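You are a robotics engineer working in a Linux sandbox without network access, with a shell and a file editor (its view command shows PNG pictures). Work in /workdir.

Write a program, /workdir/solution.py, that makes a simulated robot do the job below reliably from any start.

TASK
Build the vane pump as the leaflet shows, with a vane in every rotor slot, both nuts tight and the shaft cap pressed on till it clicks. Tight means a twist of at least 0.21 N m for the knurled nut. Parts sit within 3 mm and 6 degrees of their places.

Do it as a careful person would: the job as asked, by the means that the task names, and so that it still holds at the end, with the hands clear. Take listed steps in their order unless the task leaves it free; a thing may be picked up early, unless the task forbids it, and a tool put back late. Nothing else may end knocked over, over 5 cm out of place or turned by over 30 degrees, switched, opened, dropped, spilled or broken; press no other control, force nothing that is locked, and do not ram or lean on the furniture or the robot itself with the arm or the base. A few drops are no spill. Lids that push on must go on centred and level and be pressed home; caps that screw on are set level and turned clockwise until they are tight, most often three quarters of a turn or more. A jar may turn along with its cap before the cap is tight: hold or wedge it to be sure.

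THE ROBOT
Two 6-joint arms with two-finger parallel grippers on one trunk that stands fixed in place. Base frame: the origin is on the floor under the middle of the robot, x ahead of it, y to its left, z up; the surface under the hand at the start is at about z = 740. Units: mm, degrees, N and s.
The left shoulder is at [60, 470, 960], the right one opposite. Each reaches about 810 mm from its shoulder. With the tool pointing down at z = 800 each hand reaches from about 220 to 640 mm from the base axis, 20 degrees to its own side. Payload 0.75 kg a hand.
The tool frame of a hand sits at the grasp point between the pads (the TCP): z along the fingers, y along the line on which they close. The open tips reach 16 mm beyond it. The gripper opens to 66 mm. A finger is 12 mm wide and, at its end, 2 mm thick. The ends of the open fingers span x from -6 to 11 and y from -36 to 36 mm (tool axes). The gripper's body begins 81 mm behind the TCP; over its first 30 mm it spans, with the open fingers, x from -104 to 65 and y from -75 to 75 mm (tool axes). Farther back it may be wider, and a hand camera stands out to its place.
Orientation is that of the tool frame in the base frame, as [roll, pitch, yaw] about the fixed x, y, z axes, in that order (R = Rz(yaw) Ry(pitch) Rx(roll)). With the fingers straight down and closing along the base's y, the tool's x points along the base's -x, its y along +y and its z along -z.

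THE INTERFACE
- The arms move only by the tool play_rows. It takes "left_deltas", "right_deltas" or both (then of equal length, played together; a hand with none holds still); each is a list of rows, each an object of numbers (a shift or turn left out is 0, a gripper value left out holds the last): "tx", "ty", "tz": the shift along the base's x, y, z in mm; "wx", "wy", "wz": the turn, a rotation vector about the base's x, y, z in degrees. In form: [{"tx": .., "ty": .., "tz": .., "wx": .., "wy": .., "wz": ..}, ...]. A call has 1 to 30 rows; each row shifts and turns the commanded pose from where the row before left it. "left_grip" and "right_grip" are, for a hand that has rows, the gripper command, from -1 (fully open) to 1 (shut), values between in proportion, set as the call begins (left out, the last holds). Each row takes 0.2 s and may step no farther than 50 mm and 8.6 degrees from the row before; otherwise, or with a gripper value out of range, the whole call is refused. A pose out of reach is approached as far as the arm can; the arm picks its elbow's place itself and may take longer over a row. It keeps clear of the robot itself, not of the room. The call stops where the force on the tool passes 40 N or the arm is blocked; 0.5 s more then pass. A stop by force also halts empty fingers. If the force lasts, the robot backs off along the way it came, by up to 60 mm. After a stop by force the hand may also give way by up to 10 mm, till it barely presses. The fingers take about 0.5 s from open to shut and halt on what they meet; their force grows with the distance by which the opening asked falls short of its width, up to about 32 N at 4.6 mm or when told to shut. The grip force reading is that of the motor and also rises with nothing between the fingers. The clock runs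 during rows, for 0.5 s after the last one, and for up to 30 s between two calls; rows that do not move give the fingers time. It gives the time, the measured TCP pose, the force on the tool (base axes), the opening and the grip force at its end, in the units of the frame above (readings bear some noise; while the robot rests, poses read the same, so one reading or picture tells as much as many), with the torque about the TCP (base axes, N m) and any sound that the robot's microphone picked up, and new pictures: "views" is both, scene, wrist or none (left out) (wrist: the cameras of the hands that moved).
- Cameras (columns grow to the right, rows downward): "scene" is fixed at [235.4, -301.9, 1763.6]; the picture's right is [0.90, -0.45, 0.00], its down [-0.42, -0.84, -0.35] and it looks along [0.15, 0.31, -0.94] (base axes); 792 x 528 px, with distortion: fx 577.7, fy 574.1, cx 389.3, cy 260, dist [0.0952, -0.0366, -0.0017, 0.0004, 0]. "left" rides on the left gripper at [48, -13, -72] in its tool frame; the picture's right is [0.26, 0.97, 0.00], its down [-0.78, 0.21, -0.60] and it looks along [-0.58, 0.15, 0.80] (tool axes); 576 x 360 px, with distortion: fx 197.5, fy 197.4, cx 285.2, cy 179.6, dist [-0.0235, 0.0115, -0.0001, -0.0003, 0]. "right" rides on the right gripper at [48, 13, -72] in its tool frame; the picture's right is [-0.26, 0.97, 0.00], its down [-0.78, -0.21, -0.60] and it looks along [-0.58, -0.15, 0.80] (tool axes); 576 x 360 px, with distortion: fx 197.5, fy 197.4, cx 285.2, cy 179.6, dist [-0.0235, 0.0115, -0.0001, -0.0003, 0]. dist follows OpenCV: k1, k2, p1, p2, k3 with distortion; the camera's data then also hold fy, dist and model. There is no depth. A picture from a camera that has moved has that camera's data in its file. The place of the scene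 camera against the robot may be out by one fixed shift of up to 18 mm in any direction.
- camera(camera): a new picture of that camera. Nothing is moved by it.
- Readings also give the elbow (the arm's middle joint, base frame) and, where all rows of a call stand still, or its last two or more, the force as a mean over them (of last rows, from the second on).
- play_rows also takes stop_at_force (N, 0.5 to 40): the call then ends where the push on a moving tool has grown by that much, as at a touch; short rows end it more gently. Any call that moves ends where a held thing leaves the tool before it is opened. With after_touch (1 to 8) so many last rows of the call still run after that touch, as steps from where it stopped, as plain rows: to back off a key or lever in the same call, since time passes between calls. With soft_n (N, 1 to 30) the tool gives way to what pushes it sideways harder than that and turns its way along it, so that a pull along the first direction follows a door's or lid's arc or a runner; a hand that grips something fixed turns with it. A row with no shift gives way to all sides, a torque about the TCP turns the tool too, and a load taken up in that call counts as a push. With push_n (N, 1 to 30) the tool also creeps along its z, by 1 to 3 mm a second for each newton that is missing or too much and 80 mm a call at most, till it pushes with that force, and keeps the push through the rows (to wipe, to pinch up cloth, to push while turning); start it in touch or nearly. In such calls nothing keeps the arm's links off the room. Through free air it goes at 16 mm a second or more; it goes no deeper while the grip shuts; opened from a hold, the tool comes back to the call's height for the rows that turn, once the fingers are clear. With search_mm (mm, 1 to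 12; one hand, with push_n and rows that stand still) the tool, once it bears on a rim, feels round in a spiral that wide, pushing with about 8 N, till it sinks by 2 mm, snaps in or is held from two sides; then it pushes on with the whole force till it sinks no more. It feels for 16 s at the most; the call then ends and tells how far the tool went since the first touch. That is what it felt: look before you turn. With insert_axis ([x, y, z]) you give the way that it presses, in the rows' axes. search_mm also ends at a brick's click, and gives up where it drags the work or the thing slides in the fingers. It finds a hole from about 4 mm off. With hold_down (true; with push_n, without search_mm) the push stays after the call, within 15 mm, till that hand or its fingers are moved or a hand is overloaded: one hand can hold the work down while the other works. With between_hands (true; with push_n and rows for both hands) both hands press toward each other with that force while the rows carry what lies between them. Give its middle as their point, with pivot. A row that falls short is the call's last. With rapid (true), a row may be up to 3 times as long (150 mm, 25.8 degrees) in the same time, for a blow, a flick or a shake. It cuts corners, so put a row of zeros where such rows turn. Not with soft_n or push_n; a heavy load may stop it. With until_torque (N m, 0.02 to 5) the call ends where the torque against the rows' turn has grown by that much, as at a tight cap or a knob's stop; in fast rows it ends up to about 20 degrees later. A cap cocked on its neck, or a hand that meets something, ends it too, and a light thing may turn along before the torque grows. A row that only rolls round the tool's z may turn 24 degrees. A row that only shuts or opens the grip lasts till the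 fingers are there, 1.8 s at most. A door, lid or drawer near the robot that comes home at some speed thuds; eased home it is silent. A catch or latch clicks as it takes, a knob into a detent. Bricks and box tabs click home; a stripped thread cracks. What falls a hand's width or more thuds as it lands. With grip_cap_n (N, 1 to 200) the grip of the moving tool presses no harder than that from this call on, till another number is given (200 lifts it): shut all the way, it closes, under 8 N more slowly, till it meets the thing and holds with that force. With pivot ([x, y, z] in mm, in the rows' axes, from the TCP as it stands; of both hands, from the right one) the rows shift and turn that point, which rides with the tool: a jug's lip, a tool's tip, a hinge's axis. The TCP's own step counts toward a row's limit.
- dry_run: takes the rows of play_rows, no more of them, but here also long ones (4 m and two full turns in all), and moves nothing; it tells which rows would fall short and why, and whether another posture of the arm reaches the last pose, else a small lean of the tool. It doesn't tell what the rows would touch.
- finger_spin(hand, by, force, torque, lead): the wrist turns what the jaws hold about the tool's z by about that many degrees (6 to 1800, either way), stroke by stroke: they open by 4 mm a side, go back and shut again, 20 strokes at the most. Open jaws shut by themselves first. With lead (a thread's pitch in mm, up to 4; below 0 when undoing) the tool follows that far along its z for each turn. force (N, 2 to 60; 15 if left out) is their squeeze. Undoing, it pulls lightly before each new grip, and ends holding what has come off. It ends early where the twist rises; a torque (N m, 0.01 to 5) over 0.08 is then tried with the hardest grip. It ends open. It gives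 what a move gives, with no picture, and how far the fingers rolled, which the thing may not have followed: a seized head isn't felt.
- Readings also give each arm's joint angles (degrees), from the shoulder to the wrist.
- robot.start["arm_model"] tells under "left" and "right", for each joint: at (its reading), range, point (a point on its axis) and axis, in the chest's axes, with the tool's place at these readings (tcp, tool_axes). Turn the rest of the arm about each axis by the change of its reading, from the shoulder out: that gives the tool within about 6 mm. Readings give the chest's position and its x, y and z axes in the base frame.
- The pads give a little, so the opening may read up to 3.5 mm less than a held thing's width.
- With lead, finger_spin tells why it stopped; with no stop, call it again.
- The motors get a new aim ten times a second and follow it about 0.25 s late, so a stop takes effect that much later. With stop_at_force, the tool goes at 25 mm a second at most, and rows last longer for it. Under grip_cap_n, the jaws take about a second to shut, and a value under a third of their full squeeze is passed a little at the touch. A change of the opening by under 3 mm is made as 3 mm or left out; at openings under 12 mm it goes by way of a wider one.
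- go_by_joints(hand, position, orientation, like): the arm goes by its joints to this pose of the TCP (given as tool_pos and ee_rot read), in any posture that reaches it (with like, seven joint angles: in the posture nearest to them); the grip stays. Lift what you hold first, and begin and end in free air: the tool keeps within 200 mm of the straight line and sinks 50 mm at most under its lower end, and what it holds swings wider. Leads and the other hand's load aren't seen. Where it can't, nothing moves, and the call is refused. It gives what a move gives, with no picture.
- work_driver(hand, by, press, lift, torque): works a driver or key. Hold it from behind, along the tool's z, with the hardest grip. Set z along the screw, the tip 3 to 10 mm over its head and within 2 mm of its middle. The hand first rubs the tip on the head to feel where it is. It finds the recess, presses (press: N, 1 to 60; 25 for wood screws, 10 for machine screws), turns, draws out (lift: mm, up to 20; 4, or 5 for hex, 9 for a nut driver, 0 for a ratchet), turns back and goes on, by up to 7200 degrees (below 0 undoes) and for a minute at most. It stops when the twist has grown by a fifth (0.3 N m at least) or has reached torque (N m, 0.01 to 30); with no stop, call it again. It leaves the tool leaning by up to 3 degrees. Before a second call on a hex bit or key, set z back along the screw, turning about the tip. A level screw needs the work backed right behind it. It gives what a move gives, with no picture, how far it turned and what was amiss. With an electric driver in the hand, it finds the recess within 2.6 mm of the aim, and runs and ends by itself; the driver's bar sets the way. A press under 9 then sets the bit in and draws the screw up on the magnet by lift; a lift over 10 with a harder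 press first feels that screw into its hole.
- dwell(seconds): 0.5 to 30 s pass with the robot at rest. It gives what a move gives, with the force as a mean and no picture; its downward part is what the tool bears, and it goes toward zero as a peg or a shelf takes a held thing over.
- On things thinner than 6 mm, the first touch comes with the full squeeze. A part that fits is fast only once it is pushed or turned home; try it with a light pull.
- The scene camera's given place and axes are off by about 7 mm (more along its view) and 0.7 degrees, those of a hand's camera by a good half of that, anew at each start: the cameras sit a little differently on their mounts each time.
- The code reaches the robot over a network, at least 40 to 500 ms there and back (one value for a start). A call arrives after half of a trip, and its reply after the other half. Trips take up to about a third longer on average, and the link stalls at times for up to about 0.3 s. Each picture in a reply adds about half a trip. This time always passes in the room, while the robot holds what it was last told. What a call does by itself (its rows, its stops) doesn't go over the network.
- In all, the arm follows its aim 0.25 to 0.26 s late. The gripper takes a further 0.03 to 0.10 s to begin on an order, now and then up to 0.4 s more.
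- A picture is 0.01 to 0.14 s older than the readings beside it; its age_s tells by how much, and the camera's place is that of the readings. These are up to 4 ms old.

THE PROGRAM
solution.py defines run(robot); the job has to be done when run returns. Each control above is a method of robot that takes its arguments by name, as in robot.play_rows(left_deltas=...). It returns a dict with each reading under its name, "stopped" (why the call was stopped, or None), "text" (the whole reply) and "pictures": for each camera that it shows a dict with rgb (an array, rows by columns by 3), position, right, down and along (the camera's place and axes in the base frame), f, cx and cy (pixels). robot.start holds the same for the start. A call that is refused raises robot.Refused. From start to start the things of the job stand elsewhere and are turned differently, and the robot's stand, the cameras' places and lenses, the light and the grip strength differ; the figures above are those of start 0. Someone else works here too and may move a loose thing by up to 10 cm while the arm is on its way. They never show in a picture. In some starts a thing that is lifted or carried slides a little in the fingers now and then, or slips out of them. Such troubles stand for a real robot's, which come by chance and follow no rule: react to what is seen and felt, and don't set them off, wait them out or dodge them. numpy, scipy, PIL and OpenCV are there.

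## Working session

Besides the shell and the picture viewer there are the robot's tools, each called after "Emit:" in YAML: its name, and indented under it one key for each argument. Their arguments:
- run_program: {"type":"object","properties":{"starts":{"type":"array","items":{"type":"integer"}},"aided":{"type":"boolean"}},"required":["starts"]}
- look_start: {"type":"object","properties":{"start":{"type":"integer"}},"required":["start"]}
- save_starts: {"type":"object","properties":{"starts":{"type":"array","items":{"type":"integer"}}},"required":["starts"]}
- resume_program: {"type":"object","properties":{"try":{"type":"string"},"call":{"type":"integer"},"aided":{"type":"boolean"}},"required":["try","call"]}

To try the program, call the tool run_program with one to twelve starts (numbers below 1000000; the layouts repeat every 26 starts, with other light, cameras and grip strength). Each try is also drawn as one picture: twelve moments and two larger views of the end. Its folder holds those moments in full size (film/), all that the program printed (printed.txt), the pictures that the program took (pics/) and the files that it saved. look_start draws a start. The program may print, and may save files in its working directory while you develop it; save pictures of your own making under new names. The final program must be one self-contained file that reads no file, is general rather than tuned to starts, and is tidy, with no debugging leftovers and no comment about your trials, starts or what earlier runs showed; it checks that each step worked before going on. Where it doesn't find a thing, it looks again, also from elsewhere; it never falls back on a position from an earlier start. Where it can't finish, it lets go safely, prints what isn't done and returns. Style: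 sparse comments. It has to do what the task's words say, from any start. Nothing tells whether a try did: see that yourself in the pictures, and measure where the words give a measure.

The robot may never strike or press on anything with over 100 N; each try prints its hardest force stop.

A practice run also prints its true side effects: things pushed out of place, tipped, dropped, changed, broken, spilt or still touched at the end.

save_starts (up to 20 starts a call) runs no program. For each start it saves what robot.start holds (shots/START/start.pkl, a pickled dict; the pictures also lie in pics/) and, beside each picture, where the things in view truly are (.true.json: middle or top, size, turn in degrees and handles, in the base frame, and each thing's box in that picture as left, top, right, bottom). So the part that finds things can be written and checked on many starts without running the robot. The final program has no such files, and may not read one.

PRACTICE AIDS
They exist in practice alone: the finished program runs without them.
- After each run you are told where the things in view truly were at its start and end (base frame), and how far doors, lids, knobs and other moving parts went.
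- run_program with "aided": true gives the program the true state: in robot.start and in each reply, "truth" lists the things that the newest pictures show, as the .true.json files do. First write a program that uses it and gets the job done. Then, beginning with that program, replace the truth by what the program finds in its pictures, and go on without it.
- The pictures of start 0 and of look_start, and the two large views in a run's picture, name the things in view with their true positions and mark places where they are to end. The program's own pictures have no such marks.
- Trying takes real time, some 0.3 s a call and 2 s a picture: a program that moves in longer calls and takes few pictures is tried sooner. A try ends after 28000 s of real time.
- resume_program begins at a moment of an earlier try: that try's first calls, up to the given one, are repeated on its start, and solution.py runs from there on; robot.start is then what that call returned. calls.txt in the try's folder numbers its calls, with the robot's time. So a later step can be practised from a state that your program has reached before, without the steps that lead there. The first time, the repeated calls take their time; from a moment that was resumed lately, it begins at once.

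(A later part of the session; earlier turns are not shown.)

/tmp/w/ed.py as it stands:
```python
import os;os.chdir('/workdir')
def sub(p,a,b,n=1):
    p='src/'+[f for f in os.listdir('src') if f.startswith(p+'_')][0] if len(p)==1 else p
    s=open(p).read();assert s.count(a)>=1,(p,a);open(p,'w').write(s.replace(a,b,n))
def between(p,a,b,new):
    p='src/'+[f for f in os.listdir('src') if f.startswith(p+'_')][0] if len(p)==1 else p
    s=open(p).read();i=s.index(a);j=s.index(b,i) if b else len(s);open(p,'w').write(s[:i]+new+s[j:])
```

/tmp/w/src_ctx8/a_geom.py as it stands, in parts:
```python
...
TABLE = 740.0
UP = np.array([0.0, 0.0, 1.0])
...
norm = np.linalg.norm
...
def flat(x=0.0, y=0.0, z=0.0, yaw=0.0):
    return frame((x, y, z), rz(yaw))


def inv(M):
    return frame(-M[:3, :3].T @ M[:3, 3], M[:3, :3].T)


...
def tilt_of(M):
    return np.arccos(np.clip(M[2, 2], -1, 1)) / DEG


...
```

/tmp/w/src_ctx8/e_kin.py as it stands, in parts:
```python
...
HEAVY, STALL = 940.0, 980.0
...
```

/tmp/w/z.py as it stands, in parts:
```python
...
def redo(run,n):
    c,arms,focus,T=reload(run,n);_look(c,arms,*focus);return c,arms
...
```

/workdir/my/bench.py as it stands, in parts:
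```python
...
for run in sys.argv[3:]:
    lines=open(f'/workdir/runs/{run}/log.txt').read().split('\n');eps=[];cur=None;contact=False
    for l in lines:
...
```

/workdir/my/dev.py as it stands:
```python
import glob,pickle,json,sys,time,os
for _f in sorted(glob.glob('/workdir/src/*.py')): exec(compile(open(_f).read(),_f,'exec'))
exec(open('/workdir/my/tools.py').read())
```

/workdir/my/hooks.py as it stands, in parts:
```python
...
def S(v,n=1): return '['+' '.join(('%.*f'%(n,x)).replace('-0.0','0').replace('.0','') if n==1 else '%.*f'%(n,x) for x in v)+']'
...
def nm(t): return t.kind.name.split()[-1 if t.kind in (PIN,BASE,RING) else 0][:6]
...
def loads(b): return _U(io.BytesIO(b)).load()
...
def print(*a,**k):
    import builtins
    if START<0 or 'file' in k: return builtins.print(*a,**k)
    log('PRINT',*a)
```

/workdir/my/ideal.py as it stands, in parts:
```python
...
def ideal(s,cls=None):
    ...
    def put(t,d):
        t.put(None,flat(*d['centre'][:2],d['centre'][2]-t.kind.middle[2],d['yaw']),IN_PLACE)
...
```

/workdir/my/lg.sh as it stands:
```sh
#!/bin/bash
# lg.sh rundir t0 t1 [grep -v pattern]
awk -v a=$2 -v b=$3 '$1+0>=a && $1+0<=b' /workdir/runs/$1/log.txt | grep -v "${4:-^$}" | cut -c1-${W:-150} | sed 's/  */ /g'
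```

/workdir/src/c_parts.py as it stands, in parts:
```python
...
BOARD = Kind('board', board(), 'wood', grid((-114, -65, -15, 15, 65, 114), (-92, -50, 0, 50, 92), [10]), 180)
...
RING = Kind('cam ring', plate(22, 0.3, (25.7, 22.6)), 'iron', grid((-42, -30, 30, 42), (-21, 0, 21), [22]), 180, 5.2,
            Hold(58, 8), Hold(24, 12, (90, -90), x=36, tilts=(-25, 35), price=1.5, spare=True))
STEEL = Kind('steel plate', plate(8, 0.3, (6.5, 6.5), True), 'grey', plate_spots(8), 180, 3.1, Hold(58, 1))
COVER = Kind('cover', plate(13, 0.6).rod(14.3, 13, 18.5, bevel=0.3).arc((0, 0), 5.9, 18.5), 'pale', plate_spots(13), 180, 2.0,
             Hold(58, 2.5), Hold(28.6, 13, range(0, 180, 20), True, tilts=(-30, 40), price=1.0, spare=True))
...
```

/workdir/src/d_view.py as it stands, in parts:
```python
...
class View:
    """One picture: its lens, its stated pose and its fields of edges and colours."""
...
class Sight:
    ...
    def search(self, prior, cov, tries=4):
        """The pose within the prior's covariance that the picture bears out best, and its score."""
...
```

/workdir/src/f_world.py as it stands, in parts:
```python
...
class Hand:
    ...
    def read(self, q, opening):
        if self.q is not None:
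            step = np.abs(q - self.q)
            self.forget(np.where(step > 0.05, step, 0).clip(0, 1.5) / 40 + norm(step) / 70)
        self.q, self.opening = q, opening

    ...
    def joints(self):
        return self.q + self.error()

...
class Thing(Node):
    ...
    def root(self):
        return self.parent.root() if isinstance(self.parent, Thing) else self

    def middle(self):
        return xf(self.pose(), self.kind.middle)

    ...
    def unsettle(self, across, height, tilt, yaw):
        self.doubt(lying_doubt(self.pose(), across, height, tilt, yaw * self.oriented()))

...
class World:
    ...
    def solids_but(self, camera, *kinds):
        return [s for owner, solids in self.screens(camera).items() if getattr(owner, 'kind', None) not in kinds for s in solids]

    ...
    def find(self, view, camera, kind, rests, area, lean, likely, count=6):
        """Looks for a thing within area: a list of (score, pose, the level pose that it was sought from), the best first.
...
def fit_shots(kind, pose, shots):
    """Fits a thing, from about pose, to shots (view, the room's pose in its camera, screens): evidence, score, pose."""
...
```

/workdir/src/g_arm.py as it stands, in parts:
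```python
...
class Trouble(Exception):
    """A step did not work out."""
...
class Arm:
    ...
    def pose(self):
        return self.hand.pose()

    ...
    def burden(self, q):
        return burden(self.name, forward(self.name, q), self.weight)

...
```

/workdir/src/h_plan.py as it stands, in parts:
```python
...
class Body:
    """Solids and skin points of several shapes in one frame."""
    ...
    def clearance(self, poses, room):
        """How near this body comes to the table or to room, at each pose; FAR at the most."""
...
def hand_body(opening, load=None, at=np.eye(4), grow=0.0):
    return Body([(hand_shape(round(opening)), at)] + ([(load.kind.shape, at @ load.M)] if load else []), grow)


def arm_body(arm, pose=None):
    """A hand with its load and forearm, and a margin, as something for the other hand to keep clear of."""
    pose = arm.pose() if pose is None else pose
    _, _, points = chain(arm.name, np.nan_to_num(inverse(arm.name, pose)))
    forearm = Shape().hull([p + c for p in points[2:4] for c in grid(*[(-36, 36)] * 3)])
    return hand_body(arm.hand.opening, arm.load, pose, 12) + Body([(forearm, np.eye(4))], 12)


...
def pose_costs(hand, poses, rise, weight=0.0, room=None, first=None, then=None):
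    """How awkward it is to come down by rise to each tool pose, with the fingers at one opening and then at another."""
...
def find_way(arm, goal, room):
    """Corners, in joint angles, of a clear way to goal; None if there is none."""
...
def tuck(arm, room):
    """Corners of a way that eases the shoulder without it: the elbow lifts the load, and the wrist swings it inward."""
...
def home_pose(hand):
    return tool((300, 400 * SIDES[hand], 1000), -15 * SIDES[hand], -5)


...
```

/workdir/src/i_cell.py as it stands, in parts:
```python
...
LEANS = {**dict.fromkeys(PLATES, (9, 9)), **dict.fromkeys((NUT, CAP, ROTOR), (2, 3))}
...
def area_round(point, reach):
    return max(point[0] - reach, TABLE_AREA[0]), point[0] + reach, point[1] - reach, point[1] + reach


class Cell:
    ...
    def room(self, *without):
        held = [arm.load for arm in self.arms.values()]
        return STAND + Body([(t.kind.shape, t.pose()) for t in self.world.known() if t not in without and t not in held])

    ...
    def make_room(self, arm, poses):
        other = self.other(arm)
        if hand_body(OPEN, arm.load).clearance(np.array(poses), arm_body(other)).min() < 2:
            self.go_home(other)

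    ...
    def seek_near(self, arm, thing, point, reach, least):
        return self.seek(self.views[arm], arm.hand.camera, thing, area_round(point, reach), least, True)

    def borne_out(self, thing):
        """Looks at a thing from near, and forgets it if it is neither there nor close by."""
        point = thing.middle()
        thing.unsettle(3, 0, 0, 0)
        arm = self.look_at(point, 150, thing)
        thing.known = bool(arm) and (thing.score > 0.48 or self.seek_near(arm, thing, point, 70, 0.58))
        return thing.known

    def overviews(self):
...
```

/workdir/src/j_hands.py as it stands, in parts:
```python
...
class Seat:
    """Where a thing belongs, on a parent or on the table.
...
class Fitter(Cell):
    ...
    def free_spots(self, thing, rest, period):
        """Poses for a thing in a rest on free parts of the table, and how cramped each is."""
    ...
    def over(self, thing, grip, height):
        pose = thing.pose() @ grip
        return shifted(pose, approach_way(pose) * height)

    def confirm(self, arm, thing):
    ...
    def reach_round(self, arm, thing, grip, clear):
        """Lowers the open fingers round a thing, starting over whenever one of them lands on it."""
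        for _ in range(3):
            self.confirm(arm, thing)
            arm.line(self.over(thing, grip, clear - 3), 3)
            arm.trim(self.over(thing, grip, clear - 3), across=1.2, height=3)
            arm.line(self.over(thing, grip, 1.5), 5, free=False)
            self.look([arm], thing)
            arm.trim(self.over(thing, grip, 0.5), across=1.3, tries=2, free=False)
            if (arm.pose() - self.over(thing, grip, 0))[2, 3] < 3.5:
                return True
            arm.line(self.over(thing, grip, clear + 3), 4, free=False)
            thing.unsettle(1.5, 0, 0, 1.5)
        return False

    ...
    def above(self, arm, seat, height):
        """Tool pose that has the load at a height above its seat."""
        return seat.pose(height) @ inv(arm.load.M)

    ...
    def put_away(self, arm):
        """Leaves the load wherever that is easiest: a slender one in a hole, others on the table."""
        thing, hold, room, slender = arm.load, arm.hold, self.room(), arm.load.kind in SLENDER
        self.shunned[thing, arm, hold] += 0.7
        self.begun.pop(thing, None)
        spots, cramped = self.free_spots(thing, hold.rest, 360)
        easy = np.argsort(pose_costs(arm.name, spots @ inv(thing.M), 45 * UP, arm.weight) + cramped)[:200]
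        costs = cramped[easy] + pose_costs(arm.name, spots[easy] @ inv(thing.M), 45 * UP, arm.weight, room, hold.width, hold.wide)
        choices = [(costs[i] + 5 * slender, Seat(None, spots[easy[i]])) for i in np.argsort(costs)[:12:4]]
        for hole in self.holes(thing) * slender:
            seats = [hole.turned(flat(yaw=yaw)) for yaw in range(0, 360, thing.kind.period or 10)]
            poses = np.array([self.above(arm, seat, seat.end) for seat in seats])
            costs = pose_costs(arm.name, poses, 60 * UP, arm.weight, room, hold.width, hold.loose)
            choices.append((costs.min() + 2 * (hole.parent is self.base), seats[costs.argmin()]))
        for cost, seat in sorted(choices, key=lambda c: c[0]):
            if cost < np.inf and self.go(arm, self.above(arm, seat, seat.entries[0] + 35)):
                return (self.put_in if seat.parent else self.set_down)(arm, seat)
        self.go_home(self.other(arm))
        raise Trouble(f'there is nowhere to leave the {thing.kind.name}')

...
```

View /workdir/my/a.png

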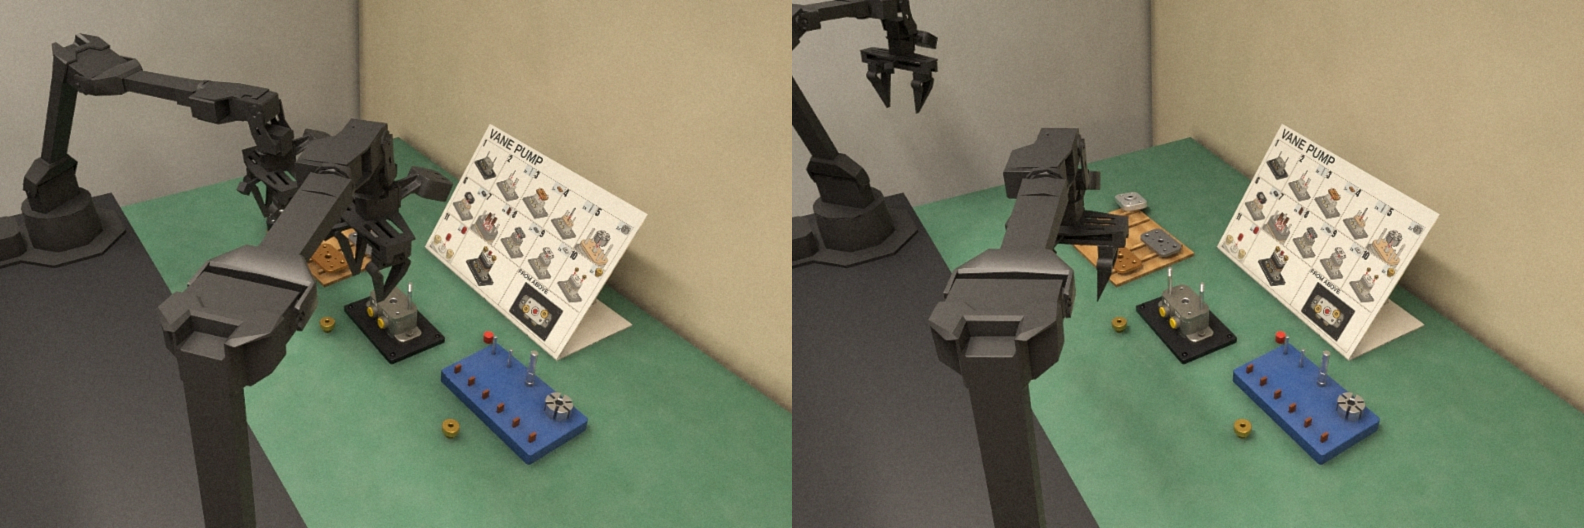

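```bash
cd /workdir; cat my/ideal.py /tmp/w/z.py; sed -n 95,215p src/c_parts.py | grep -n "RING\|STEEL\|COVER\|BRONZE" | cut -c1-200
```

```text
# a Cell with things at their true places (exec after dev.py and hooks.py)
def ideal(s,cls=None):
    st=pickle.load(open(f'/workdir/shots/{s}/start.pkl','rb'))
    class R: start=st
    c=(cls or Fitter)(R);T=truth(s)
    def of(n): return [t for t in T if t['name']==n]
    def put(t,d):
        t.put(None,flat(*d['centre'][:2],d['centre'][2]-t.kind.middle[2],d['yaw']),IN_PLACE)
    B=pickle.load(open('/workdir/my/bases.pkl','rb'))[s]
    c.base.put(None,flat(B[0],B[1],BODY_TOP,B[2]),IN_PLACE)
    sh=of('pump shaft')[0];M=flat(*sh['centre'][:2],TABLE,sh['yaw'])@flat(0,-39);c.tray.put(None,M,IN_PLACE)
    for t,(_,m) in zip(c.pins+[c.shaft,c.rotor]+c.vanes,TRAY_PLACES): t.put(c.tray,m,IN_PLACE)
    b=of('bronze wear plate')[0];M=flat(*b['centre'][:2],TABLE,b['yaw'])@flat(-65,52);c.board.put(None,M,IN_PLACE)
    for t,(_,m) in zip((c.bronze,c.steel),BOARD_PLACES): t.put(c.board,m,IN_PLACE)
    for t,n,k in ((c.ring,'cam ring',0),(c.cover,'pump cover',0),(c.cap,'shaft cap',0),(c.nuts[0],'knurled nut',0),(c.nuts[1],'knurled nut',1)):
        if len(of(n))>k: put(t,of(n)[k])
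    for t in (c.ring,c.cover):
        lean(t,[o for o in (c.base,c.board,c.tray,c.bronze,c.steel)])
    st=pickle.load(open('/workdir/my/leaf.pkl','rb')).get(s) if os.path.exists('/workdir/my/leaf.pkl') else None
    if st is not None: c.leaflet.put(None,st,IN_PLACE)
    return c
def lean(t,others):
    P=np.array([p for p in grid(np.linspace(-48,48,49),np.linspace(-29,29,30),[0]) if t.kind.shape.solids[0].distance(np.array([p[0],p[1],5.]))<.1])
    W=xf(t.M,P);h=np.full(len(P),TABLE)
    for s_ in [s_ for o in others for s_ in o.solids()]:
        for z in np.arange(741,768.,1):
            h=np.where(s_.distance(np.c_[W[:,:2],0*h+z])<=.01,np.maximum(h,z),h)
    a,b=np.meshgrid(np.arange(-25,25.1,.5),np.arange(-25,25.1,.5));a,b=a.ravel(),b.ravel()
    z=(h[None]-np.sin(a*DEG)[:,None]*P[:,1]+np.sin(b*DEG)[:,None]*P[:,0]).max(1)+.002*(abs(a)+abs(b));i=z.argmin()
    t.M=flat(*t.M[:2,3],z[i],yaw_of(t.M))@frame(R=rx(a[i])@ry(b[i]))
exec(open('/workdir/my/dev.py').read())
exec(open('/workdir/my/hooks.py').read())
def reload(run,n):
    st,pics,T,focus=pickle.load(open(f'/workdir/runs/{run}/st/{n:03d}.pkl','rb'));c=loads(st);P={}
    for h,(p,q,o) in pics.items():
        P[c.arms[h]]={**p,'rgb':cv2.imdecode(p['rgb'],1)};c.arms[h].hand.read(q,o)
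    c.snap=lambda *a:P
    return c,list(P),[c.world.things[i] for i in focus],T
def redo(run,n):
    c,arms,focus,T=reload(run,n);_look(c,arms,*focus);return c,arms
def zoom(c,a,things,size=640,**k):
    v=c.views[a];S_=c.world.sights(v,a.hand.camera,things)
    return overlay(v,[si.project(c.world.relative(a.hand.camera,t)[0])[0] for t,si in S_.items()],size=size,dot=4,gamma=.65,**k)
63:BRONZE = Kind('bronze plate', plate(8, 0.3, (7.5, 7.5), True), 'bronze', plate_spots(8), 180, 3.4, Hold(58, 1))
64:RING = Kind('cam ring', plate(22, 0.3, (25.7, 22.6)), 'iron', grid((-42, -30, 30, 42), (-21, 0, 21), [22]), 180, 5.2,
66:STEEL = Kind('steel plate', plate(8, 0.3, (6.5, 6.5), True), 'grey', plate_spots(8), 180, 3.1, Hold(58, 1))
67:COVER = Kind('cover', plate(13, 0.6).rod(14.3, 13, 18.5, bevel=0.3).arc((0, 0), 5.9, 18.5), 'pale', plate_spots(13), 180, 2.0,
73:PLATES, SLENDER = (BRONZE, RING, STEEL, COVER), (PIN, SHAFT)
78:BOARD_PLACES = [(BRONZE, flat(65, -52, 18)), (STEEL, flat(65, 52, 18))]
```

```bash
cd /workdir; cat > /tmp/w/alike.py <<'EOF'
exec(open('/tmp/w/z.py').read())
import re
def log(*a): pass
ALIKE=(RING,STEEL,COVER)
def scores(c,view,camera,point,lv):
    return [max((f[0] for f in c.world.find(view,camera,k,[flat(z=lv)],area_round(point,18),LEANS[k],lambda p:True,1)),default=0) for k in ALIKE]
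if sys.argv[1]=='scene':
  exec(open('/workdir/my/ideal.py').read())
  for s in list(range(26))+list(range(56,68)):
    c=ideal(s,Builder);v=View(c.robot.start['pictures']['scene']);c.world.scene.put(None,v.pose,(16,16,20,.7,.7,.7));out=[]
    for t in (c.ring,c.steel,c.cover):
        if not t.known: continue
        t.known=False;sc=scores(c,v,c.world.scene,t.middle(),TABLE+7);t.known=True;i=ALIKE.index(t.kind)
        if max(sc)>.45: out.append('%s %.2f vs %.2f%s'%(nm(t),sc[i],max(x for j,x in enumerate(sc) if j!=i),' !' if np.argmax(sc)!=i else ''))
    print(s,' | '.join(out),flush=True)
else:
  for run in sys.argv[2:]:
    seen=collections.Counter();out=[]
    for l in open(f'/workdir/runs/{run}/log.txt'):
        m=re.search(r'look (\d+) .* (cover|ring|steel):([.0-9]+)/',l)
        if m and 'held' not in l and 'body' not in l and float(m[3])>.4 and seen[m[2]]<2:
            seen[m[2]]+=1;c,arms=redo(run,int(m[1]));t=getattr(c,m[2]);t.known=False;a=arms[0];i=ALIKE.index(t.kind)
            sc=scores(c,c.views[a],a.hand.camera,t.middle(),TABLE+7)
            out.append('%s(%s) %.2f vs %.2f%s'%(m[2],m[3],sc[i],max(x for j,x in enumerate(sc) if j!=i),' !' if np.argmax(sc)!=i else ''))
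    print(run[4:],' | '.join(out),flush=True)
EOF
export OMP_NUM_THREADS=1 OPENBLAS_NUM_THREADS=1
python /tmp/w/alike.py scene > /tmp/w/o1 2>&1 & python /tmp/w/alike.py near $(cd runs; ls -d 038_* 037_*) > /tmp/w/o2 2>&1; wait; cat /tmp/w/o1 /tmp/w/o2 | sed 's/0\././g'
```

```text
0 
1 
2 cover .58 vs .00
3 
4 
5 ring .77 vs .48 | steel .80 vs .59 | cover .66 vs .47
6 ring .82 vs .36 | steel .84 vs .61
7 steel .82 vs .54
8 ring .00 vs .54 !
9 steel .00 vs .48 ! | cover .63 vs .70 !
10 
11 ring .84 vs .53 | steel .86 vs .60 | cover .77 vs .66
12 steel .79 vs .59
13 ring .78 vs .50 | steel .89 vs .74 | cover .74 vs .72
14 
15 ring .76 vs .37 | steel .66 vs .41
16 ring .81 vs .46 | steel .81 vs .61 | cover .51 vs .55 !
17 
18 steel .64 vs .51 | cover .48 vs .00
19 ring .59 vs .29 | steel .00 vs .49 !
20 ring .82 vs .00 | cover .82 vs .78
21 steel .00 vs .48 ! | cover .61 vs .62 !
22 
23 steel .00 vs .61 ! | cover .56 vs .55
24 
25 
Traceback (most recent call last):
  File "/tmp/w/alike.py", line 10, in <module>
    c=ideal(s,Builder);v=View(c.robot.start['pictures']['scene']);c.world.scene.put(None,v.pose,(16,16,20,.7,.7,.7));out=[]
  File "<string>", line 9, in ideal
KeyError: 56
start183 ring(.77) .59 vs .30 | ring(.67) .41 vs .00 | steel(.78) .82 vs .58 | steel(.69) .71 vs .51 | cover(.81) .81 vs .65 | cover(.71) .42 vs .64 !
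start185 ring(.65) .75 vs .47 | ring(.79) .76 vs .64 | steel(.77) .00 vs .44 ! | steel(.65) .29 vs .34 ! | cover(.88) .89 vs .63 | cover(.85) .85 vs .56
start186 ring(.80) .79 vs .16 | ring(.84) .80 vs .39 | steel(.76) .59 vs .32 | steel(.66) .32 vs .39 ! | cover(.85) .83 vs .66 | cover(.77) .34 vs .40 !
start188 ring(.69) .58 vs .25 | ring(.67) .00 vs .25 ! | steel(.77) .79 vs .56 | steel(.69) .71 vs .51 | cover(.77) .77 vs .62 | cover(.75) .73 vs .62
start190 ring(.75) .78 vs .54 | ring(.74) .60 vs .41 | steel(.79) .81 vs .56 | steel(.70) .72 vs .41 | cover(.87) .85 vs .70 | cover(.84) .81 vs .67
start191 ring(.78) .39 vs .24 | ring(.74) .21 vs .19 | steel(.78) .80 vs .50 | steel(.75) .00 vs .29 ! | cover(.83) .81 vs .55 | cover(.83) .83 vs .55
start193 ring(.71) .69 vs .31 | ring(.72) .69 vs .16 | steel(.76) .81 vs .58 | steel(.70) .76 vs .46 | cover(.83) .83 vs .60 | cover(.82) .82 vs .66
start194 ring(.67) .66 vs .25 | ring(.74) .72 vs .47 | steel(.70) .00 vs .34 ! | steel(.60) .41 vs .28 | cover(.81) .81 vs .63 | cover(.72) .72 vs .29
start196 cover(.54) .20 vs .57 ! | cover(.60) .47 vs .42 | ring(.72) .81 vs .54 | ring(.75) .69 vs .00 | steel(.63) .37 vs .67 ! | steel(.64) .46 vs .88 !
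start197 ring(.58) .56 vs .20 | ring(.63) .63 vs .40 | steel(.71) .74 vs .46 | steel(.62) .00 vs .30 ! | cover(.78) .77 vs .46 | cover(.81) .75 vs .53
start198 ring(.67) .66 vs .39 | ring(.61) .44 vs .18 | steel(.75) .78 vs .54 | steel(.62) .68 vs .35 | cover(.81) .49 vs .39 | cover(.78) .36 vs .35
start200 ring(.78) .76 vs .49 | ring(.81) .79 vs .48 | steel(.84) .79 vs .43 | steel(.76) .67 vs .29 | cover(.84) .83 vs .43 | cover(.79) .45 vs .33
```

```bash
cd /workdir; python - <<'EOF'
s=open('/tmp/w/alike.py').read()
i=s.index('def scores');j=s.index("if sys.argv[1]")
s=s[:i]+'''def scores(c,view,camera,t):
    shots=[(view,inv(camera.pose()),c.world.solids_but(camera,BOARD))]
    return [fit_shots(k,t.pose()@flat(z=t.kind.spots[0,2]-k.spots[0,2]),shots)[1] for k in ALIKE]
'''+s[j:]
s=s.replace(",t.middle(),TABLE+7)",",t)").replace("+list(range(56,68))","")
open('/tmp/w/alike.py','w').write(s)
EOF
export OMP_NUM_THREADS=1 OPENBLAS_NUM_THREADS=1
python /tmp/w/alike.py scene > /tmp/w/o1 2>&1 & python /tmp/w/alike.py near $(cd runs; ls -d 038_* 037_*) > /tmp/w/o2 2>&1; wait; cat /tmp/w/o1 /tmp/w/o2 | sed 's/0\././g; s/ vs /:/g' | grep -v '^[0-9]* $'
```

```text
0 ring .84:.63 | steel .88:.71
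1 ring .75:.66 | steel .62:.60 | cover .71:.65
2 ring .84:.53 | steel .91:.77 | cover .74:.68
3 cover .37:.86 !
5 ring .79:.57 | steel .80:.61 | cover .84:.76
6 ring .81:.52 | steel .83:.70
7 ring .75:.39 | steel .82:.70 | cover .82:.75
8 ring .86:.59
9 ring .77:.22 | steel .82:.64 | cover .79:.72
11 ring .86:.66 | steel .86:.63 | cover .77:.66
12 steel .78:.76
13 ring .76:.62 | steel .90:.76 | cover .74:.71
14 steel .85:.72 | cover .77:.78 !
15 ring .79:.47 | steel .69:.69
16 ring .84:.59 | steel .80:.69 | cover .86:.71
17 ring .76:.34 | steel .36:.52 !
18 steel .78:.83 ! | cover .71:.37
19 ring .80:.46 | cover .82:.84 !
20 ring .85:.63 | cover .84:.88 !
21 ring .48:.37 | cover .36:.47 !
22 steel .66:.71 !
23 steel .83:.68 | cover .82:.80
24 ring .69:.47
25 ring .21:.49 ! | cover .32:.53 !
start183 ring(.77) .78:.38 | ring(.67) .72:.41 | steel(.78) .82:.58 | steel(.69) .73:.52 | cover(.81) .81:.63 | cover(.71) .71:.59
start185 ring(.65) .73:.63 | ring(.79) .79:.65 | steel(.77) .79:.50 | steel(.65) .75:.54 | cover(.88) .88:.65 | cover(.85) .85:.64
start186 ring(.80) .80:.45 | ring(.84) .84:.57 | steel(.76) .78:.52 | steel(.66) .70:.60 | cover(.85) .85:.67 | cover(.77) .77:.65
start188 ring(.69) .68:.46 | ring(.67) .67:.49 | steel(.77) .79:.63 | steel(.69) .72:.53 | cover(.77) .78:.64 | cover(.75) .75:.64
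start190 ring(.75) .73:.62 | ring(.74) .75:.58 | steel(.79) .82:.61 | steel(.70) .73:.54 | cover(.87) .87:.71 | cover(.84) .84:.68
start191 ring(.78) .78:.41 | ring(.74) .74:.58 | steel(.78) .81:.54 | steel(.75) .81:.56 | cover(.83) .82:.64 | cover(.83) .83:.66
start193 ring(.71) .71:.45 | ring(.72) .72:.38 | steel(.76) .80:.62 | steel(.70) .77:.54 | cover(.83) .83:.69 | cover(.82) .82:.66
start194 ring(.67) .65:.38 | ring(.74) .73:.59 | steel(.70) .72:.46 | steel(.60) .61:.39 | cover(.81) .81:.65 | cover(.72) .72:.57
start196 cover(.54) .26:.72 ! | cover(.60) .60:.87 ! | ring(.72) .82:.63 | ring(.75) .76:.69 | steel(.63) .63:.87 ! | steel(.64) .64:.88 !
start197 ring(.58) .63:.31 | ring(.63) .63:.52 | steel(.71) .74:.49 | steel(.62) .68:.47 | cover(.78) .77:.59 | cover(.81) .81:.64
start198 ring(.67) .67:.57 | ring(.61) .63:.50 | steel(.75) .78:.55 | steel(.62) .69:.47 | cover(.81) .81:.64 | cover(.78) .78:.61
start200 ring(.78) .77:.59 | ring(.81) .81:.59 | steel(.84) .85:.59 | steel(.76) .79:.52 | cover(.84) .84:.68 | cover(.79) .79:.65
```

```bash
cd /workdir; cat src/h_plan.py; my/lg.sh 038_start196 1325 1350 | cut -c1-130
```

```text
# ---------------------------------------------------------------- clearance, ways and grips

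FAR = 30.0
TILTS = np.arange(-40, 66, 5)


class Body:
    """Solids and skin points of several shapes in one frame."""

    def __init__(self, placed=(), grow=0.0):
        self.solids = [s.at(M, grow) for shape, M in placed for s in shape.solids]
        self.skin = np.vstack([np.zeros((0, 3))] + [xf(M, shape.skin) for shape, M in placed])
        self.grow = np.full(len(self.skin), grow)

    def __add__(self, other):
        both = Body()
        both.solids, both.skin = self.solids + other.solids, np.vstack([self.skin, other.skin])
        both.grow = np.r_[self.grow, other.grow]
        return both

    def clearance(self, poses, room):
        """How near this body comes to the table or to room, at each pose; FAR at the most."""
        R, p = poses[:, :3, :3], poses[:, :3, 3]
        skin = self.skin @ R.transpose(0, 2, 1) + p[:, None]
        gap = np.minimum(skin[..., 2].min(1) - TABLE, FAR)
        low, high = skin.min((0, 1)) - FAR - 15, skin.max((0, 1)) + FAR + 15
        keep = ((room.skin > low) & (room.skin < high)).all(1)
        points, grow = room.skin[keep], room.grow[keep]
        for s in self.solids:
            i, j = np.nonzero(cdist(R @ s.centre + p, points) < s.radius + FAR)
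            np.minimum.at(gap, i, s.distance(np.einsum('nk,nkj->nj', points[j] - p[i], R[i])) - grow[j])
        flat_skin = skin.reshape(-1, 3)
        for s in room.solids:
            if norm(np.clip(s.centre, low, high) - s.centre) < s.radius:
                i = np.flatnonzero(cdist(flat_skin, s.centre[None])[:, 0] < s.radius + FAR)
                np.minimum.at(gap, i // len(self.skin), s.distance(flat_skin[i]))
        return gap


STAND = Body([(stand(), np.eye(4))])


def hand_body(opening, load=None, at=np.eye(4), grow=0.0):
    return Body([(hand_shape(round(opening)), at)] + ([(load.kind.shape, at @ load.M)] if load else []), grow)


def arm_body(arm, pose=None):
    """A hand with its load and forearm, and a margin, as something for the other hand to keep clear of."""
    pose = arm.pose() if pose is None else pose
    _, _, points = chain(arm.name, np.nan_to_num(inverse(arm.name, pose)))
    forearm = Shape().hull([p + c for p in points[2:4] for c in grid(*[(-36, 36)] * 3)])
    return hand_body(arm.hand.opening, arm.load, pose, 12) + Body([(forearm, np.eye(4))], 12)


def crowding(gap, least, ample):
    return np.where(gap < least, np.inf, np.maximum(1 - (gap - least) / (ample - least), 0) ** 2)


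def pinches(azimuths, height):
    """Tool poses, by azimuth and tilt, that pinch the z axis with the fingertips down to height."""
    poses = np.array([[tool((0, 0, 0), a, t) for t in TILTS] for a in azimuths])
    lowest = (poses[..., 2, :3] @ np.array([(8.1, 0, 16.3), (-1.8, 0, 16.3)]).T).min(-1)
    poses[..., :3, 3] = -poses[..., :3, :3] @ PINCH
    poses[..., 2, 3] = height - lowest
    return poses


@functools.lru_cache(None)
def grip_poses(kind, hold):
    """A hold as tool poses in the thing's frame, by like side, azimuth on that side and tilt."""
    centre = UP * (hold.height + 5)
    poses = frame(centre + (hold.x, 0, 0), rx(hold.roll)) @ frame(-centre) @ pinches(hold.azimuths, hold.height)
    return np.array([flat(yaw=side) @ inv(hold.rest) @ poses for side in range(0, 360, kind.period or 10)])


def above_ground(kind, hold, rest):
    """Which grips of a hold keep the hand off the table while the thing lies on it in a rest."""
    grips = flat(z=TABLE + 1.5) @ rest @ grip_poses(kind, hold)
    return (hand_body(hold.width).clearance(grips.reshape(-1, 4, 4), Body()) > 0.5).reshape(grips.shape[:-2])


def skews(kind, hold):
    """Small turns by which the open fingers may stand askew to a plate, which they then square up: price, turn."""
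    angles = grid((0, 5, -5), (0, 8, -8), [0]) if kind in PLATES and not hold.spare else [(0, 0, 0)]
    return [(abs(roll) / 10 + abs(yaw) / 20, frame(kind.middle, rz(yaw) @ rx(roll)) @ frame(-kind.middle))
            for roll, yaw, _ in angles]


def pose_costs(hand, poses, rise, weight=0.0, room=None, first=None, then=None):
    """How awkward it is to come down by rise to each tool pose, with the fingers at one opening and then at another."""
    shape, poses = poses.shape[:-2], poses.reshape(-1, 4, 4)
    above, near = (poses + frame(shift) - np.eye(4) for shift in (rise, 1.5 * UP))
    q, q_above = inverse(hand, poses), inverse(hand, above)
    cost = np.maximum(strain(q), strain(q_above)) + 0.4 * (poses[:, 2, 2] + 1)
    cost += 0.1 * (np.nan_to_num(q[:, 5]) / 90) ** 2 + np.where(np.abs(q - q_above).max(1) < 60, 0, np.inf)
    cost += np.interp(burden(hand, poses, weight), (900, 1050, 1150), (0, 0.9, 3.5))
    if room is not None:
        for opening, at, least, ample, price in ((first, near, -0.5, 4, 3), (then, near, -2.5, 3, 1), (first, above, 1, 10, 0.7)):
            i = np.flatnonzero(cost < np.inf)
            if len(i):
                cost[i] += price * crowding(hand_body(opening).clearance(at[i], room), least, ample)
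    return cost.reshape(shape)


def joint_path(corners, pace=1.0):
    path = []
    for a, b in zip(corners, corners[1:]):
        n = int(np.max(np.abs(b - a) / JOINT_PACE / pace)) + 1
        path += [a + (b - a) * (k + 1) / n for k in range(n)]
    return path


def safest(arm, ways, room):
    """The first of the ways, given by corners, that is clear and within the shoulder's strength; else nearly so, or None."""
    body, best = hand_body(max(arm.hand.opening, arm.asked), arm.load), (-5.0, None)
    for corners in ways:
        path = np.array([corners[0]] + joint_path(corners, 0.4))
        poses = np.array([forward(arm.name, q) for q in path])
        went, gap = np.r_[0, np.cumsum(norm(np.diff(poses[:, :3, 3], axis=0), axis=1))], body.clearance(poses, room)
        need = np.minimum(np.minimum(gap[0] + 0.2 * went, gap[-1] + 0.2 * (went[-1] - went)) - 1, 20)
        hoist = -np.diff(path[:, 1]).clip(None, 0) @ (burden(arm.name, poses[1:], arm.weight) > STALL)
        spare = min((gap - need).min(), 1 - 3 * hoist)
        if spare > 0:
            return corners
        best = max(best, (spare, corners), key=lambda c: c[0])
    return best[1]


def find_way(arm, goal, room):
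    """Corners, in joint angles, of a clear way to goal; None if there is none."""
    a, b = arm.hand.joints(), inverse(arm.name, goal)
    if np.isnan(b).any():
        return None

    def lifted(q, height, back=0):
        pose = forward(arm.name, q)
        inward = (shoulder(arm.name) - pose[:3, 3]) * (1, 1, 0)
        for more in (0, 15, 40):
            up = inverse(arm.name, shifted(pose, UP * height + inward / norm(inward) * (back + more)))
            if strain(up) < np.inf and np.abs(up - q).max() < 70:
                return up
        return q - (0, height / 10, 0, 0, 0, 0)

    home = inverse(arm.name, home_pose(arm.name))
    ways, lifts = [[a, b]], [(25, 0), (55, 0), (40, 50), (90, 0), (90, 60), (140, 20), (60, 120), (160, 100)]
    for lift in lifts:
        up_a, up_b = lifted(a, *lift), lifted(b, *lift)
        ways += [[a, up_a, b], [a, up_b, b], [a, up_a, up_b, b]]
    for height in (30, 70, 130):
        ways += [[a, lifted(a, height), home, lifted(b, height), b]]
    if max(arm.burden(a), arm.burden(b)) > HEAVY:
        ways += [[a, lifted(a, *lift), lifted(b, height, 130), b] for lift in lifts + [(0, 60), (110, 160)] for height in (20, 60)]
    return safest(arm, sorted(ways, key=lambda w: len(arm.paced(joint_path(w)))), room)


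def tuck(arm, room):
    """Corners of a way that eases the shoulder without it: the elbow lifts the load, and the wrist swings it inward."""
    q, ways = arm.hand.joints(), []
    for height, aside, yaw in grid((0, 35, 65, 90), (0, 10, -10, 20, -20), (50, -50, 90, -90, 130, -130, 165, -165)):
        up = by_elbow(arm.name, raised(arm.pose(), height), q[1])
        pose = forward(arm.name, up + (aside, 0, 0, 0, 0, 0))
        wrist = frame(xf(pose, (0, 0, -WRIST)))
        poses = np.array([wrist @ flat(yaw=yaw * k / 4) @ inv(wrist) @ pose for k in range(5)])
        way = np.vstack([q, up, inverse(arm.name, poses), by_elbow(arm.name, raised(poses[-1], -height), q[1])])
        ways += [list(w) for w in (way[:-1], way) if (strain(w[1:]) < np.inf).all() and np.abs(np.diff(w, axis=0)).max() < 70
                 and arm.burden(w[-1]) < arm.burden(q) - 20]
    return safest(arm, sorted(ways, key=lambda w: max(arm.burden(w[-1]), HEAVY - 30) + len(joint_path(w))), room)


def home_pose(hand):
    return tool((300, 400 * SIDES[hand], 1000), -15 * SIDES[hand], -5)


def parks(hand):
    side = SIDES[hand]
    return [tool((230, 640 * side, 1020), 42 * side, -10), home_pose(hand), tool((250, 170 * side, 1060), -55 * side, -5)]


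def shadow(hand, pose, eye, points):
    """Which points an arm at a tool pose hides from eye."""
    joints = np.vstack([chain(hand, inverse(hand, pose))[2][1:4], pose[:3, 3]])
    links = np.vstack(np.linspace(joints[:-1], joints[1:], 8)) - eye
    along = links @ ((points - eye) / norm(points - eye, axis=1)[:, None]).T
    return ((along > 0) & ((links ** 2).sum(1)[:, None] - along ** 2 < 80 ** 2)).any(0)


def viewpoints(hand, target, distances, elevations, aims=(6, 14, 22)):
    """Tool poses from which the hand's camera has target clear of its fingers."""
    poses = []
    for azimuth, elevation, aim, distance in itertools.product(range(0, 360, 15), elevations, aims, distances):
        pose = tool((0, 0, 0), azimuth, 90 - elevation - aim)
        eye = target - rz(azimuth) @ ry(elevation) @ (distance, 0, 0)
        poses.append(shifted(pose, eye - xf(pose, CAMERA[hand][:3, 3])))
    return np.array(poses)


1325.6 mv l 1 [528 1 902] miss [0.5 -0.4 1.5] 0.4 Fz -6
1326.3 look 300 l[-0.1 0.2 -0.1] r[0 0 0] body:0.63/80 steel:0.64/250 held [22.7 1.8 9.2] t0.3 inB [0.1 1.6 76.8 179.6]
1327.4 mv l 1 [528 1 903] miss [1.1 -0.5 1] 0.4 Fz -5
1328.1 mv l 1 [528 1 903] miss [0.9 -0.3 0.9] 0.4 Fz -6
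1328.9 look 301 l[0.2 0 -0.2] r[0 0 0] body:0.58/78 steel:0.62/251 held [22.7 1.8 9.2] t0.7 inB [0.4 1 77 179.9]
1330.0 mv l 1 [528 1 903] miss [1 -0.4 1.4] 0.4 Fz -4
1330.7 mv l 1 [528 1 903] miss [0.5 0.1 0.2] 0.4 Fz -6
1331.5 look 302 l[0 -0.1 0] r[0 0 0] body:0.62/67 steel:0.63/253 held [22.7 1.9 9.2] t0.7 inB [0.1 0.6 76.6 179.9]
1333.9 mv l 7 c [528 1 898] miss [-0.2 0.6 0] 0.3 Fz 3
1334.7 look 303 l[0.3 0 -0.1] r[0 0 0] body:0.56/77 steel:0.63/252 held [22.7 2 9.1] t0.7 inB [-0.5 0.1 71 -179.8]
1334.7 off [0.5 -0.1 41 0.2 0.3 0.2]
1337.2 mv l 7 c [528 1 893] miss [2.3 -0.3 5.3] 0.9 Fz 4
1337.9 look 304 l[-0.7 -0.2 0.1] r[0 0 0] body:0.52/86 steel:0.64/251 held [22.6 1.9 9.3] t1.0 inB [1.1 1.7 71.4 -179.9]
1337.9 off [-1.1 -1.7 41.4 -0.2 0.8 0.1]
1337.9 PRINT fitting the steel plate: the steel plate does not go in
1339.6 mv l 3 c [529 0 911] miss [1.7 -0.8 0.8] 0.4 Fz -8
1344.0 mv r 17 [300 -400 1000] miss [1.9 -3 0.7] 0.4 Fz 1
1344.8 PRINT fitting the steel plate: there is nowhere to leave the steel plate
1345.8 mv r 1 [300 -400 1000] miss [-0.3 0.7 -2.7] 0.7 Fz -4
1345.8 PRINT fitting the steel plate: there is nowhere to leave the steel plate
1346.9 mv r 1 [300 -400 1000] miss [-0.8 0.7 1.9] 0.6 Fz -3
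1346.9 PRINT fitting the steel plate: there is nowhere to leave the steel plate
1348.0 mv r 1 [300 -400 1000] miss [-0.1 0.5 -2] 0.6 Fz -3
1348.0 PRINT fitting the steel plate: there is nowhere to leave the steel plate
1348.0 FAILED fitting the steel plate Traceback (most recent call last):
1348.0 === checkpoint s13 call 834 cpu 168
1349.1 mv r 1 [300 -400 1000] miss [-1.1 -0.1 2] 0.3 Fz 1
1349.1 PRINT there is nowhere to leave the steel plate
```

```bash
cd /workdir; cat > /tmp/w/t5.py <<'EOF'
exec(open('/tmp/w/z.py').read())
def log(*a): pass
st,_,_=pickle.load(open('/workdir/runs/038_start196/ck/s13.pkl','rb'));c=loads(st);arm=c.arms['left'];thing,hold,room=arm.load,arm.hold,c.room()
print(S(arm.pose()[:3,3]),S(arm.hand.joints()),arm.burden(arm.hand.joints()),HEAVY,STALL,'tilt',tilt_of(arm.pose()))
spots, cramped = c.free_spots(thing, hold.rest, 360)
e=pose_costs(arm.name, spots @ inv(thing.M), 45 * UP, arm.weight) + cramped
easy = np.argsort(e)[:200]
costs = cramped[easy] + pose_costs(arm.name, spots[easy] @ inv(thing.M), 45 * UP, arm.weight, room, hold.width, hold.wide)
print(len(spots),np.sort(e)[:3],np.sort(costs)[:12:4])
print(hand_body(hold.width).clearance(spots[easy[:3]] @ inv(thing.M),Body()), S(thing.M[:3,3]))
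other=arm_body(c.other(arm))
print('tuck',tuck(arm,room+other) is not None,'home',find_way(arm,home_pose('left'),room+other) is not None)
for i in np.argsort(costs)[:12:4]:
    g=c.above(arm,Seat(None,spots[easy[i]]),35);print(S(g[:3,3]),find_way(arm,g,room+other) is not None)
EOF
python /tmp/w/t5.py
```

```text
[530.7 -0.8 915.5] [32 48.8 66.1 83.6 49 -105.4] 929.7705114754498 940.0 980.0 tilt 110.6683428502121
1008 [0.53 0.54 0.55] [inf inf inf]
[-12.45 -12.45 -12.45] [22.6 1.9 9.3]
tuck True home True
[318.8 -121.3 799.5] True
[318.3 -79.7 799.5] True
[318.3 -39.7 799.5] True
```

```bash
cd /workdir; cat > /tmp/w/e4.py <<'EOF'
exec(open('/tmp/w/ed.py').read())
sub('j','''        easy = np.argsort(pose_costs(arm.name, spots @ inv(thing.M), 45 * UP, arm.weight) + cramped)[:200]
''','''        spots[:, 2, 3] -= min(hand_body(hold.wide).clearance(spots[:1] @ inv(thing.M), Body())[0], 0)
        easy = np.argsort(pose_costs(arm.name, spots @ inv(thing.M), 45 * UP, arm.weight) + cramped)[:200]
''')
sub('i','''    def borne_out(self, thing):
''','''    def identify(self, arm, thing):
        """Whether a loose plate is the one it is taken for; if the latest picture has another, that is entered instead."""
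        alike = [t for t in (self.ring, self.steel, self.cover) if t.root() is not self.base]
        if thing not in alike or thing.parent:
            return True
        camera, pose = arm.hand.camera, thing.pose()
        shots = [(self.views[arm], inv(camera.pose()), self.world.solids_but(camera, BOARD, RING, STEEL, COVER))]
        fits = {t: fit_shots(t.kind, pose @ flat(z=thing.kind.spots[0, 2] - t.kind.spots[0, 2]), shots) for t in alike}
        other = max(alike, key=lambda t: fits[t][1])
        log('   identify', *['%s %.2f' % (nm(t), fits[t][1]) for t in alike])
        if fits[other][1] < max(fits[thing][1] + 0.1, 0.65):
            return True
        if not other.known or norm(other.middle() - thing.middle()) > 25:
            other.put(None, fits[other][2], np.zeros(6))
            other.unsettle(3, 5, 5, 3)
        thing.known = thing.seen = False
        return False

    def borne_out(self, thing):
''')
sub('i','''        thing.known = bool(arm) and (thing.score > 0.48 or self.seek_near(arm, thing, point, 70, 0.58))
        return thing.known
''','''        thing.known = bool(arm) and (thing.score > 0.48 or self.seek_near(arm, thing, point, 70, 0.58))
        return thing.known and self.identify(arm, thing)
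''')
sub('j','''            self.confirm(arm, thing)
        self.make_room(arm, [self.over(thing, grip, h) for h in (0, 40)])
''','''            self.confirm(arm, thing)
            if not self.identify(arm, thing):
                raise Trouble(f'the {kind.name} is not the plate that lies there')
        self.make_room(arm, [self.over(thing, grip, h) for h in (0, 40)])
''')
EOF
python /tmp/w/e4.py; my/lg.sh 038_start194 1070 1112 | cut -c1-140;  my/lg.sh 038_start197 115 160 | cut -c1-140
```

```text
1078.3 mv l 46 [587 143 814] miss [0 2.8 -0.5] 0.5 Fz 3
1080.1 look 218 l[0.6 -1.5 1.6] board:0.69/279 steel:0.70/210
1082.4 mv l 5 [589 111 788] miss [-1.4 2 -1.5] 0.3 Fz 3
1083.3 look 219 l[0 0.2 0.1] board:0.67/310 steel:0.60/255
1084.5 mv l 2 [589 111 785] miss [0.5 1.4 -0.4] 0.4 Fz 4
1085.4 mv l 1 [589 111 786] miss [0.3 -0.2 -1.5] 0.4 Fz 3
1086.7 mv l 2 c [589 111 776] miss [0.3 0.6 -1.7] 0.2 Fz 4
1087.5 look 220 l[0.1 -0.2 0.3] board:0.72/221 steel:0.61/242
1088.6 mv l 1 c [589 111 775] miss [1.4 -0.2 0] 0.6 Fz 0
1089.5 mv l 1 c [589 111 775] miss [-0.6 0.2 -0.3] 0.4 Fz 2
1091.2 grip l 0 -> 57.8 [0.9 0.6 0.2]
1092.1 look 221 l[0.2 -0.3 -0.1] steel:0.62/223 held [6.7 0 19.5] t0.2 inB [-201.6 107.6 -44 0.6]
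1098.3 mv l 6 [589 112 815] miss [-2.4 1.4 -12.4] 1.4 Fz -8
1099.2 look 222 l[-0.2 -0.1 0.4] steel:0.63/220 held [6.6 -0.1 19.9] t1.2 inB [-202.7 104.3 -16.1 0.2]
1103.3 mv r 15 [300 -400 1000] miss [1.4 0.4 2.1] 0.5 Fz 1
1104.9 STOPPED play_rows stopped in row 5 (left hand): the force on the tool passed its limit at 40 N (the readings are from after the stop)
1104.9 TEXT stops so far: 1, the hardest at 40 N
1104.9 TEXT stopped in row 5 (left hand): the force on the tool passed its limit at 40 N (the readings are from after the stop); the command
1105.9 TEXT stops so far: 1, the hardest at 40 N
1105.9 mv l 12 [484 -89 920] miss [91.4 208.1 -116.9] 5.7 Fz -1
1105.9 PRINT fitting the steel plate: the left hand was stopped on its way
1109.8 TEXT stops so far: 1, the hardest at 40 N
1109.8 mv l 14 [329 287 793] miss [1.3 1.1 -4.5] 0.3 Fz -10
1110.7 TEXT stops so far: 1, the hardest at 40 N
1111.8 TEXT stops so far: 1, the hardest at 40 N
1111.8 mv r 1 [300 -400 1000] miss [3.5 -0.3 -4.1] 0.6 Fz 2
 115.0 mv r 1 [489 28 870] miss [-1.1 -1.6 -3.4] 0.5 Fz -0
 115.8 look 15 r[0 0 0.2] l[0 0 0.1] body:0.70/492 pin:0.70/78 held [29.7 -0.2 57.2] t0.9 inB [-32.8 11.8 0.1 50.1]
 117.0 mv r 1 [489 29 869] miss [-0.6 -0.6 -1.6] 0.2 Fz -0
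 117.8 mv r 1 [489 29 868] miss [0.5 0.4 1.6] 0.1 Fz -0
 118.5 look 16 r[-0.2 -0.1 -0.1] l[0 0 0] body:0.72/463 pin:0.71/78 held [29.6 -0.1 57.3] t0.4 inB [-35.5 13.4 3.5 50.2]
 121.0 mv r 7 c [488 28 865] miss [-1.1 -2.5 -8.1] 0.6 Fz 1
 121.7 look 17 r[0.4 0 0.2] l[0 0 0.1] body:0.67/512 pin:0.66/58 held [25.7 -0.3 59.8] t3.9 inB [-35.8 13.5 -9.2 50.3]
 121.7 off [-0.1 0.9 2.8 3.8 1.3 0.4]
 123.1 mv r 3 c [489 29 863] miss [-0.5 -2.8 -4.6] 0.5 Fz -4
 123.9 look 18 r[0.1 -0.2 -0.3] l[0 0 0] body:0.70/524 pin:0.70/55 held [22.2 -0.5 61.5] t3.6 inB [-35.8 13.5 -9.1 50.3]
 124.9 mv r 1 [489 29 862] miss [0.3 -1.4 -1.4] 0.2 Fz -1
 126.0 mv r 1 [489 29 861] miss [0.8 0.6 -1.2] 0.2 Fz 2
 126.8 look 19 r[0.1 -0.6 0] l[-0.1 -0.1 0.1] body:0.71/506 pin:0.74/59 held [21.5 -0.4 61.7] t1.2 inB [-35.8 13.7 -7.6 50.1]
 127.8 mv r 1 [489 28 862] miss [0.4 0.4 -2.7] 0.2 Fz 1
 128.8 mv r 1 [489 29 862] miss [-0.7 -1.5 -5.9] 0.5 Fz -7
 129.6 look 20 r[0.2 0.1 -0.3] l[0 0 0.1] body:0.72/525 pin:0.64/56 held [20.2 -0.6 62.1] t1.8 inB [-34.9 12.9 -9.5 50.5]
 130.8 mv r 1 [489 30 862] miss [2 0 2.6] 0.8 Fz 1
 131.8 mv r 1 [489 29 862] miss [-0.2 -1 -3.9] 0.5 Fz -0
 132.5 look 21 r[-0.3 -0.5 -0.2] l[0 0.1 -0.1] body:0.70/526 pin:0.70/55 held [15 -0.8 63.8] t5.6 inB [-36.7 13.1 -10.7 49.6]
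 134.9 grip r 13 -> 12.6 [-0.5 -0.8 -10.4]
 134.9 PRINT fitting dowel pin 1: the right hand cannot reach where it has to go
 140.7 mv r 24 [300 -400 1000] miss [-1.3 0.9 2.1] 0.7 Fz 1
 145.3 mv l 18 [454 35 932] miss [-0.2 -0.8 1] 0.2 Fz -2
 146.9 look 22 l[5.7 3.3 4.4] body:0.64/160
 146.9 in [0.53]
 151.3 mv l 16 [493 68 932] miss [-1.4 1.3 -7.3] 0.9 Fz 0
 152.9 look 23 l[1.9 -0.2 -1.4] body:0.74/250
 152.9 in [0.45]
 153.8 look 24 l[0 0 0] body:0.74/248 pin:0.46/25
 153.8 === checkpoint s00 call 87 cpu 13
 153.8 direct 0.0 detour inf
 159.5 mv r 12 [463 -198 872] miss [0.5 -1.4 -3.6] 0.5 Fz 1
```

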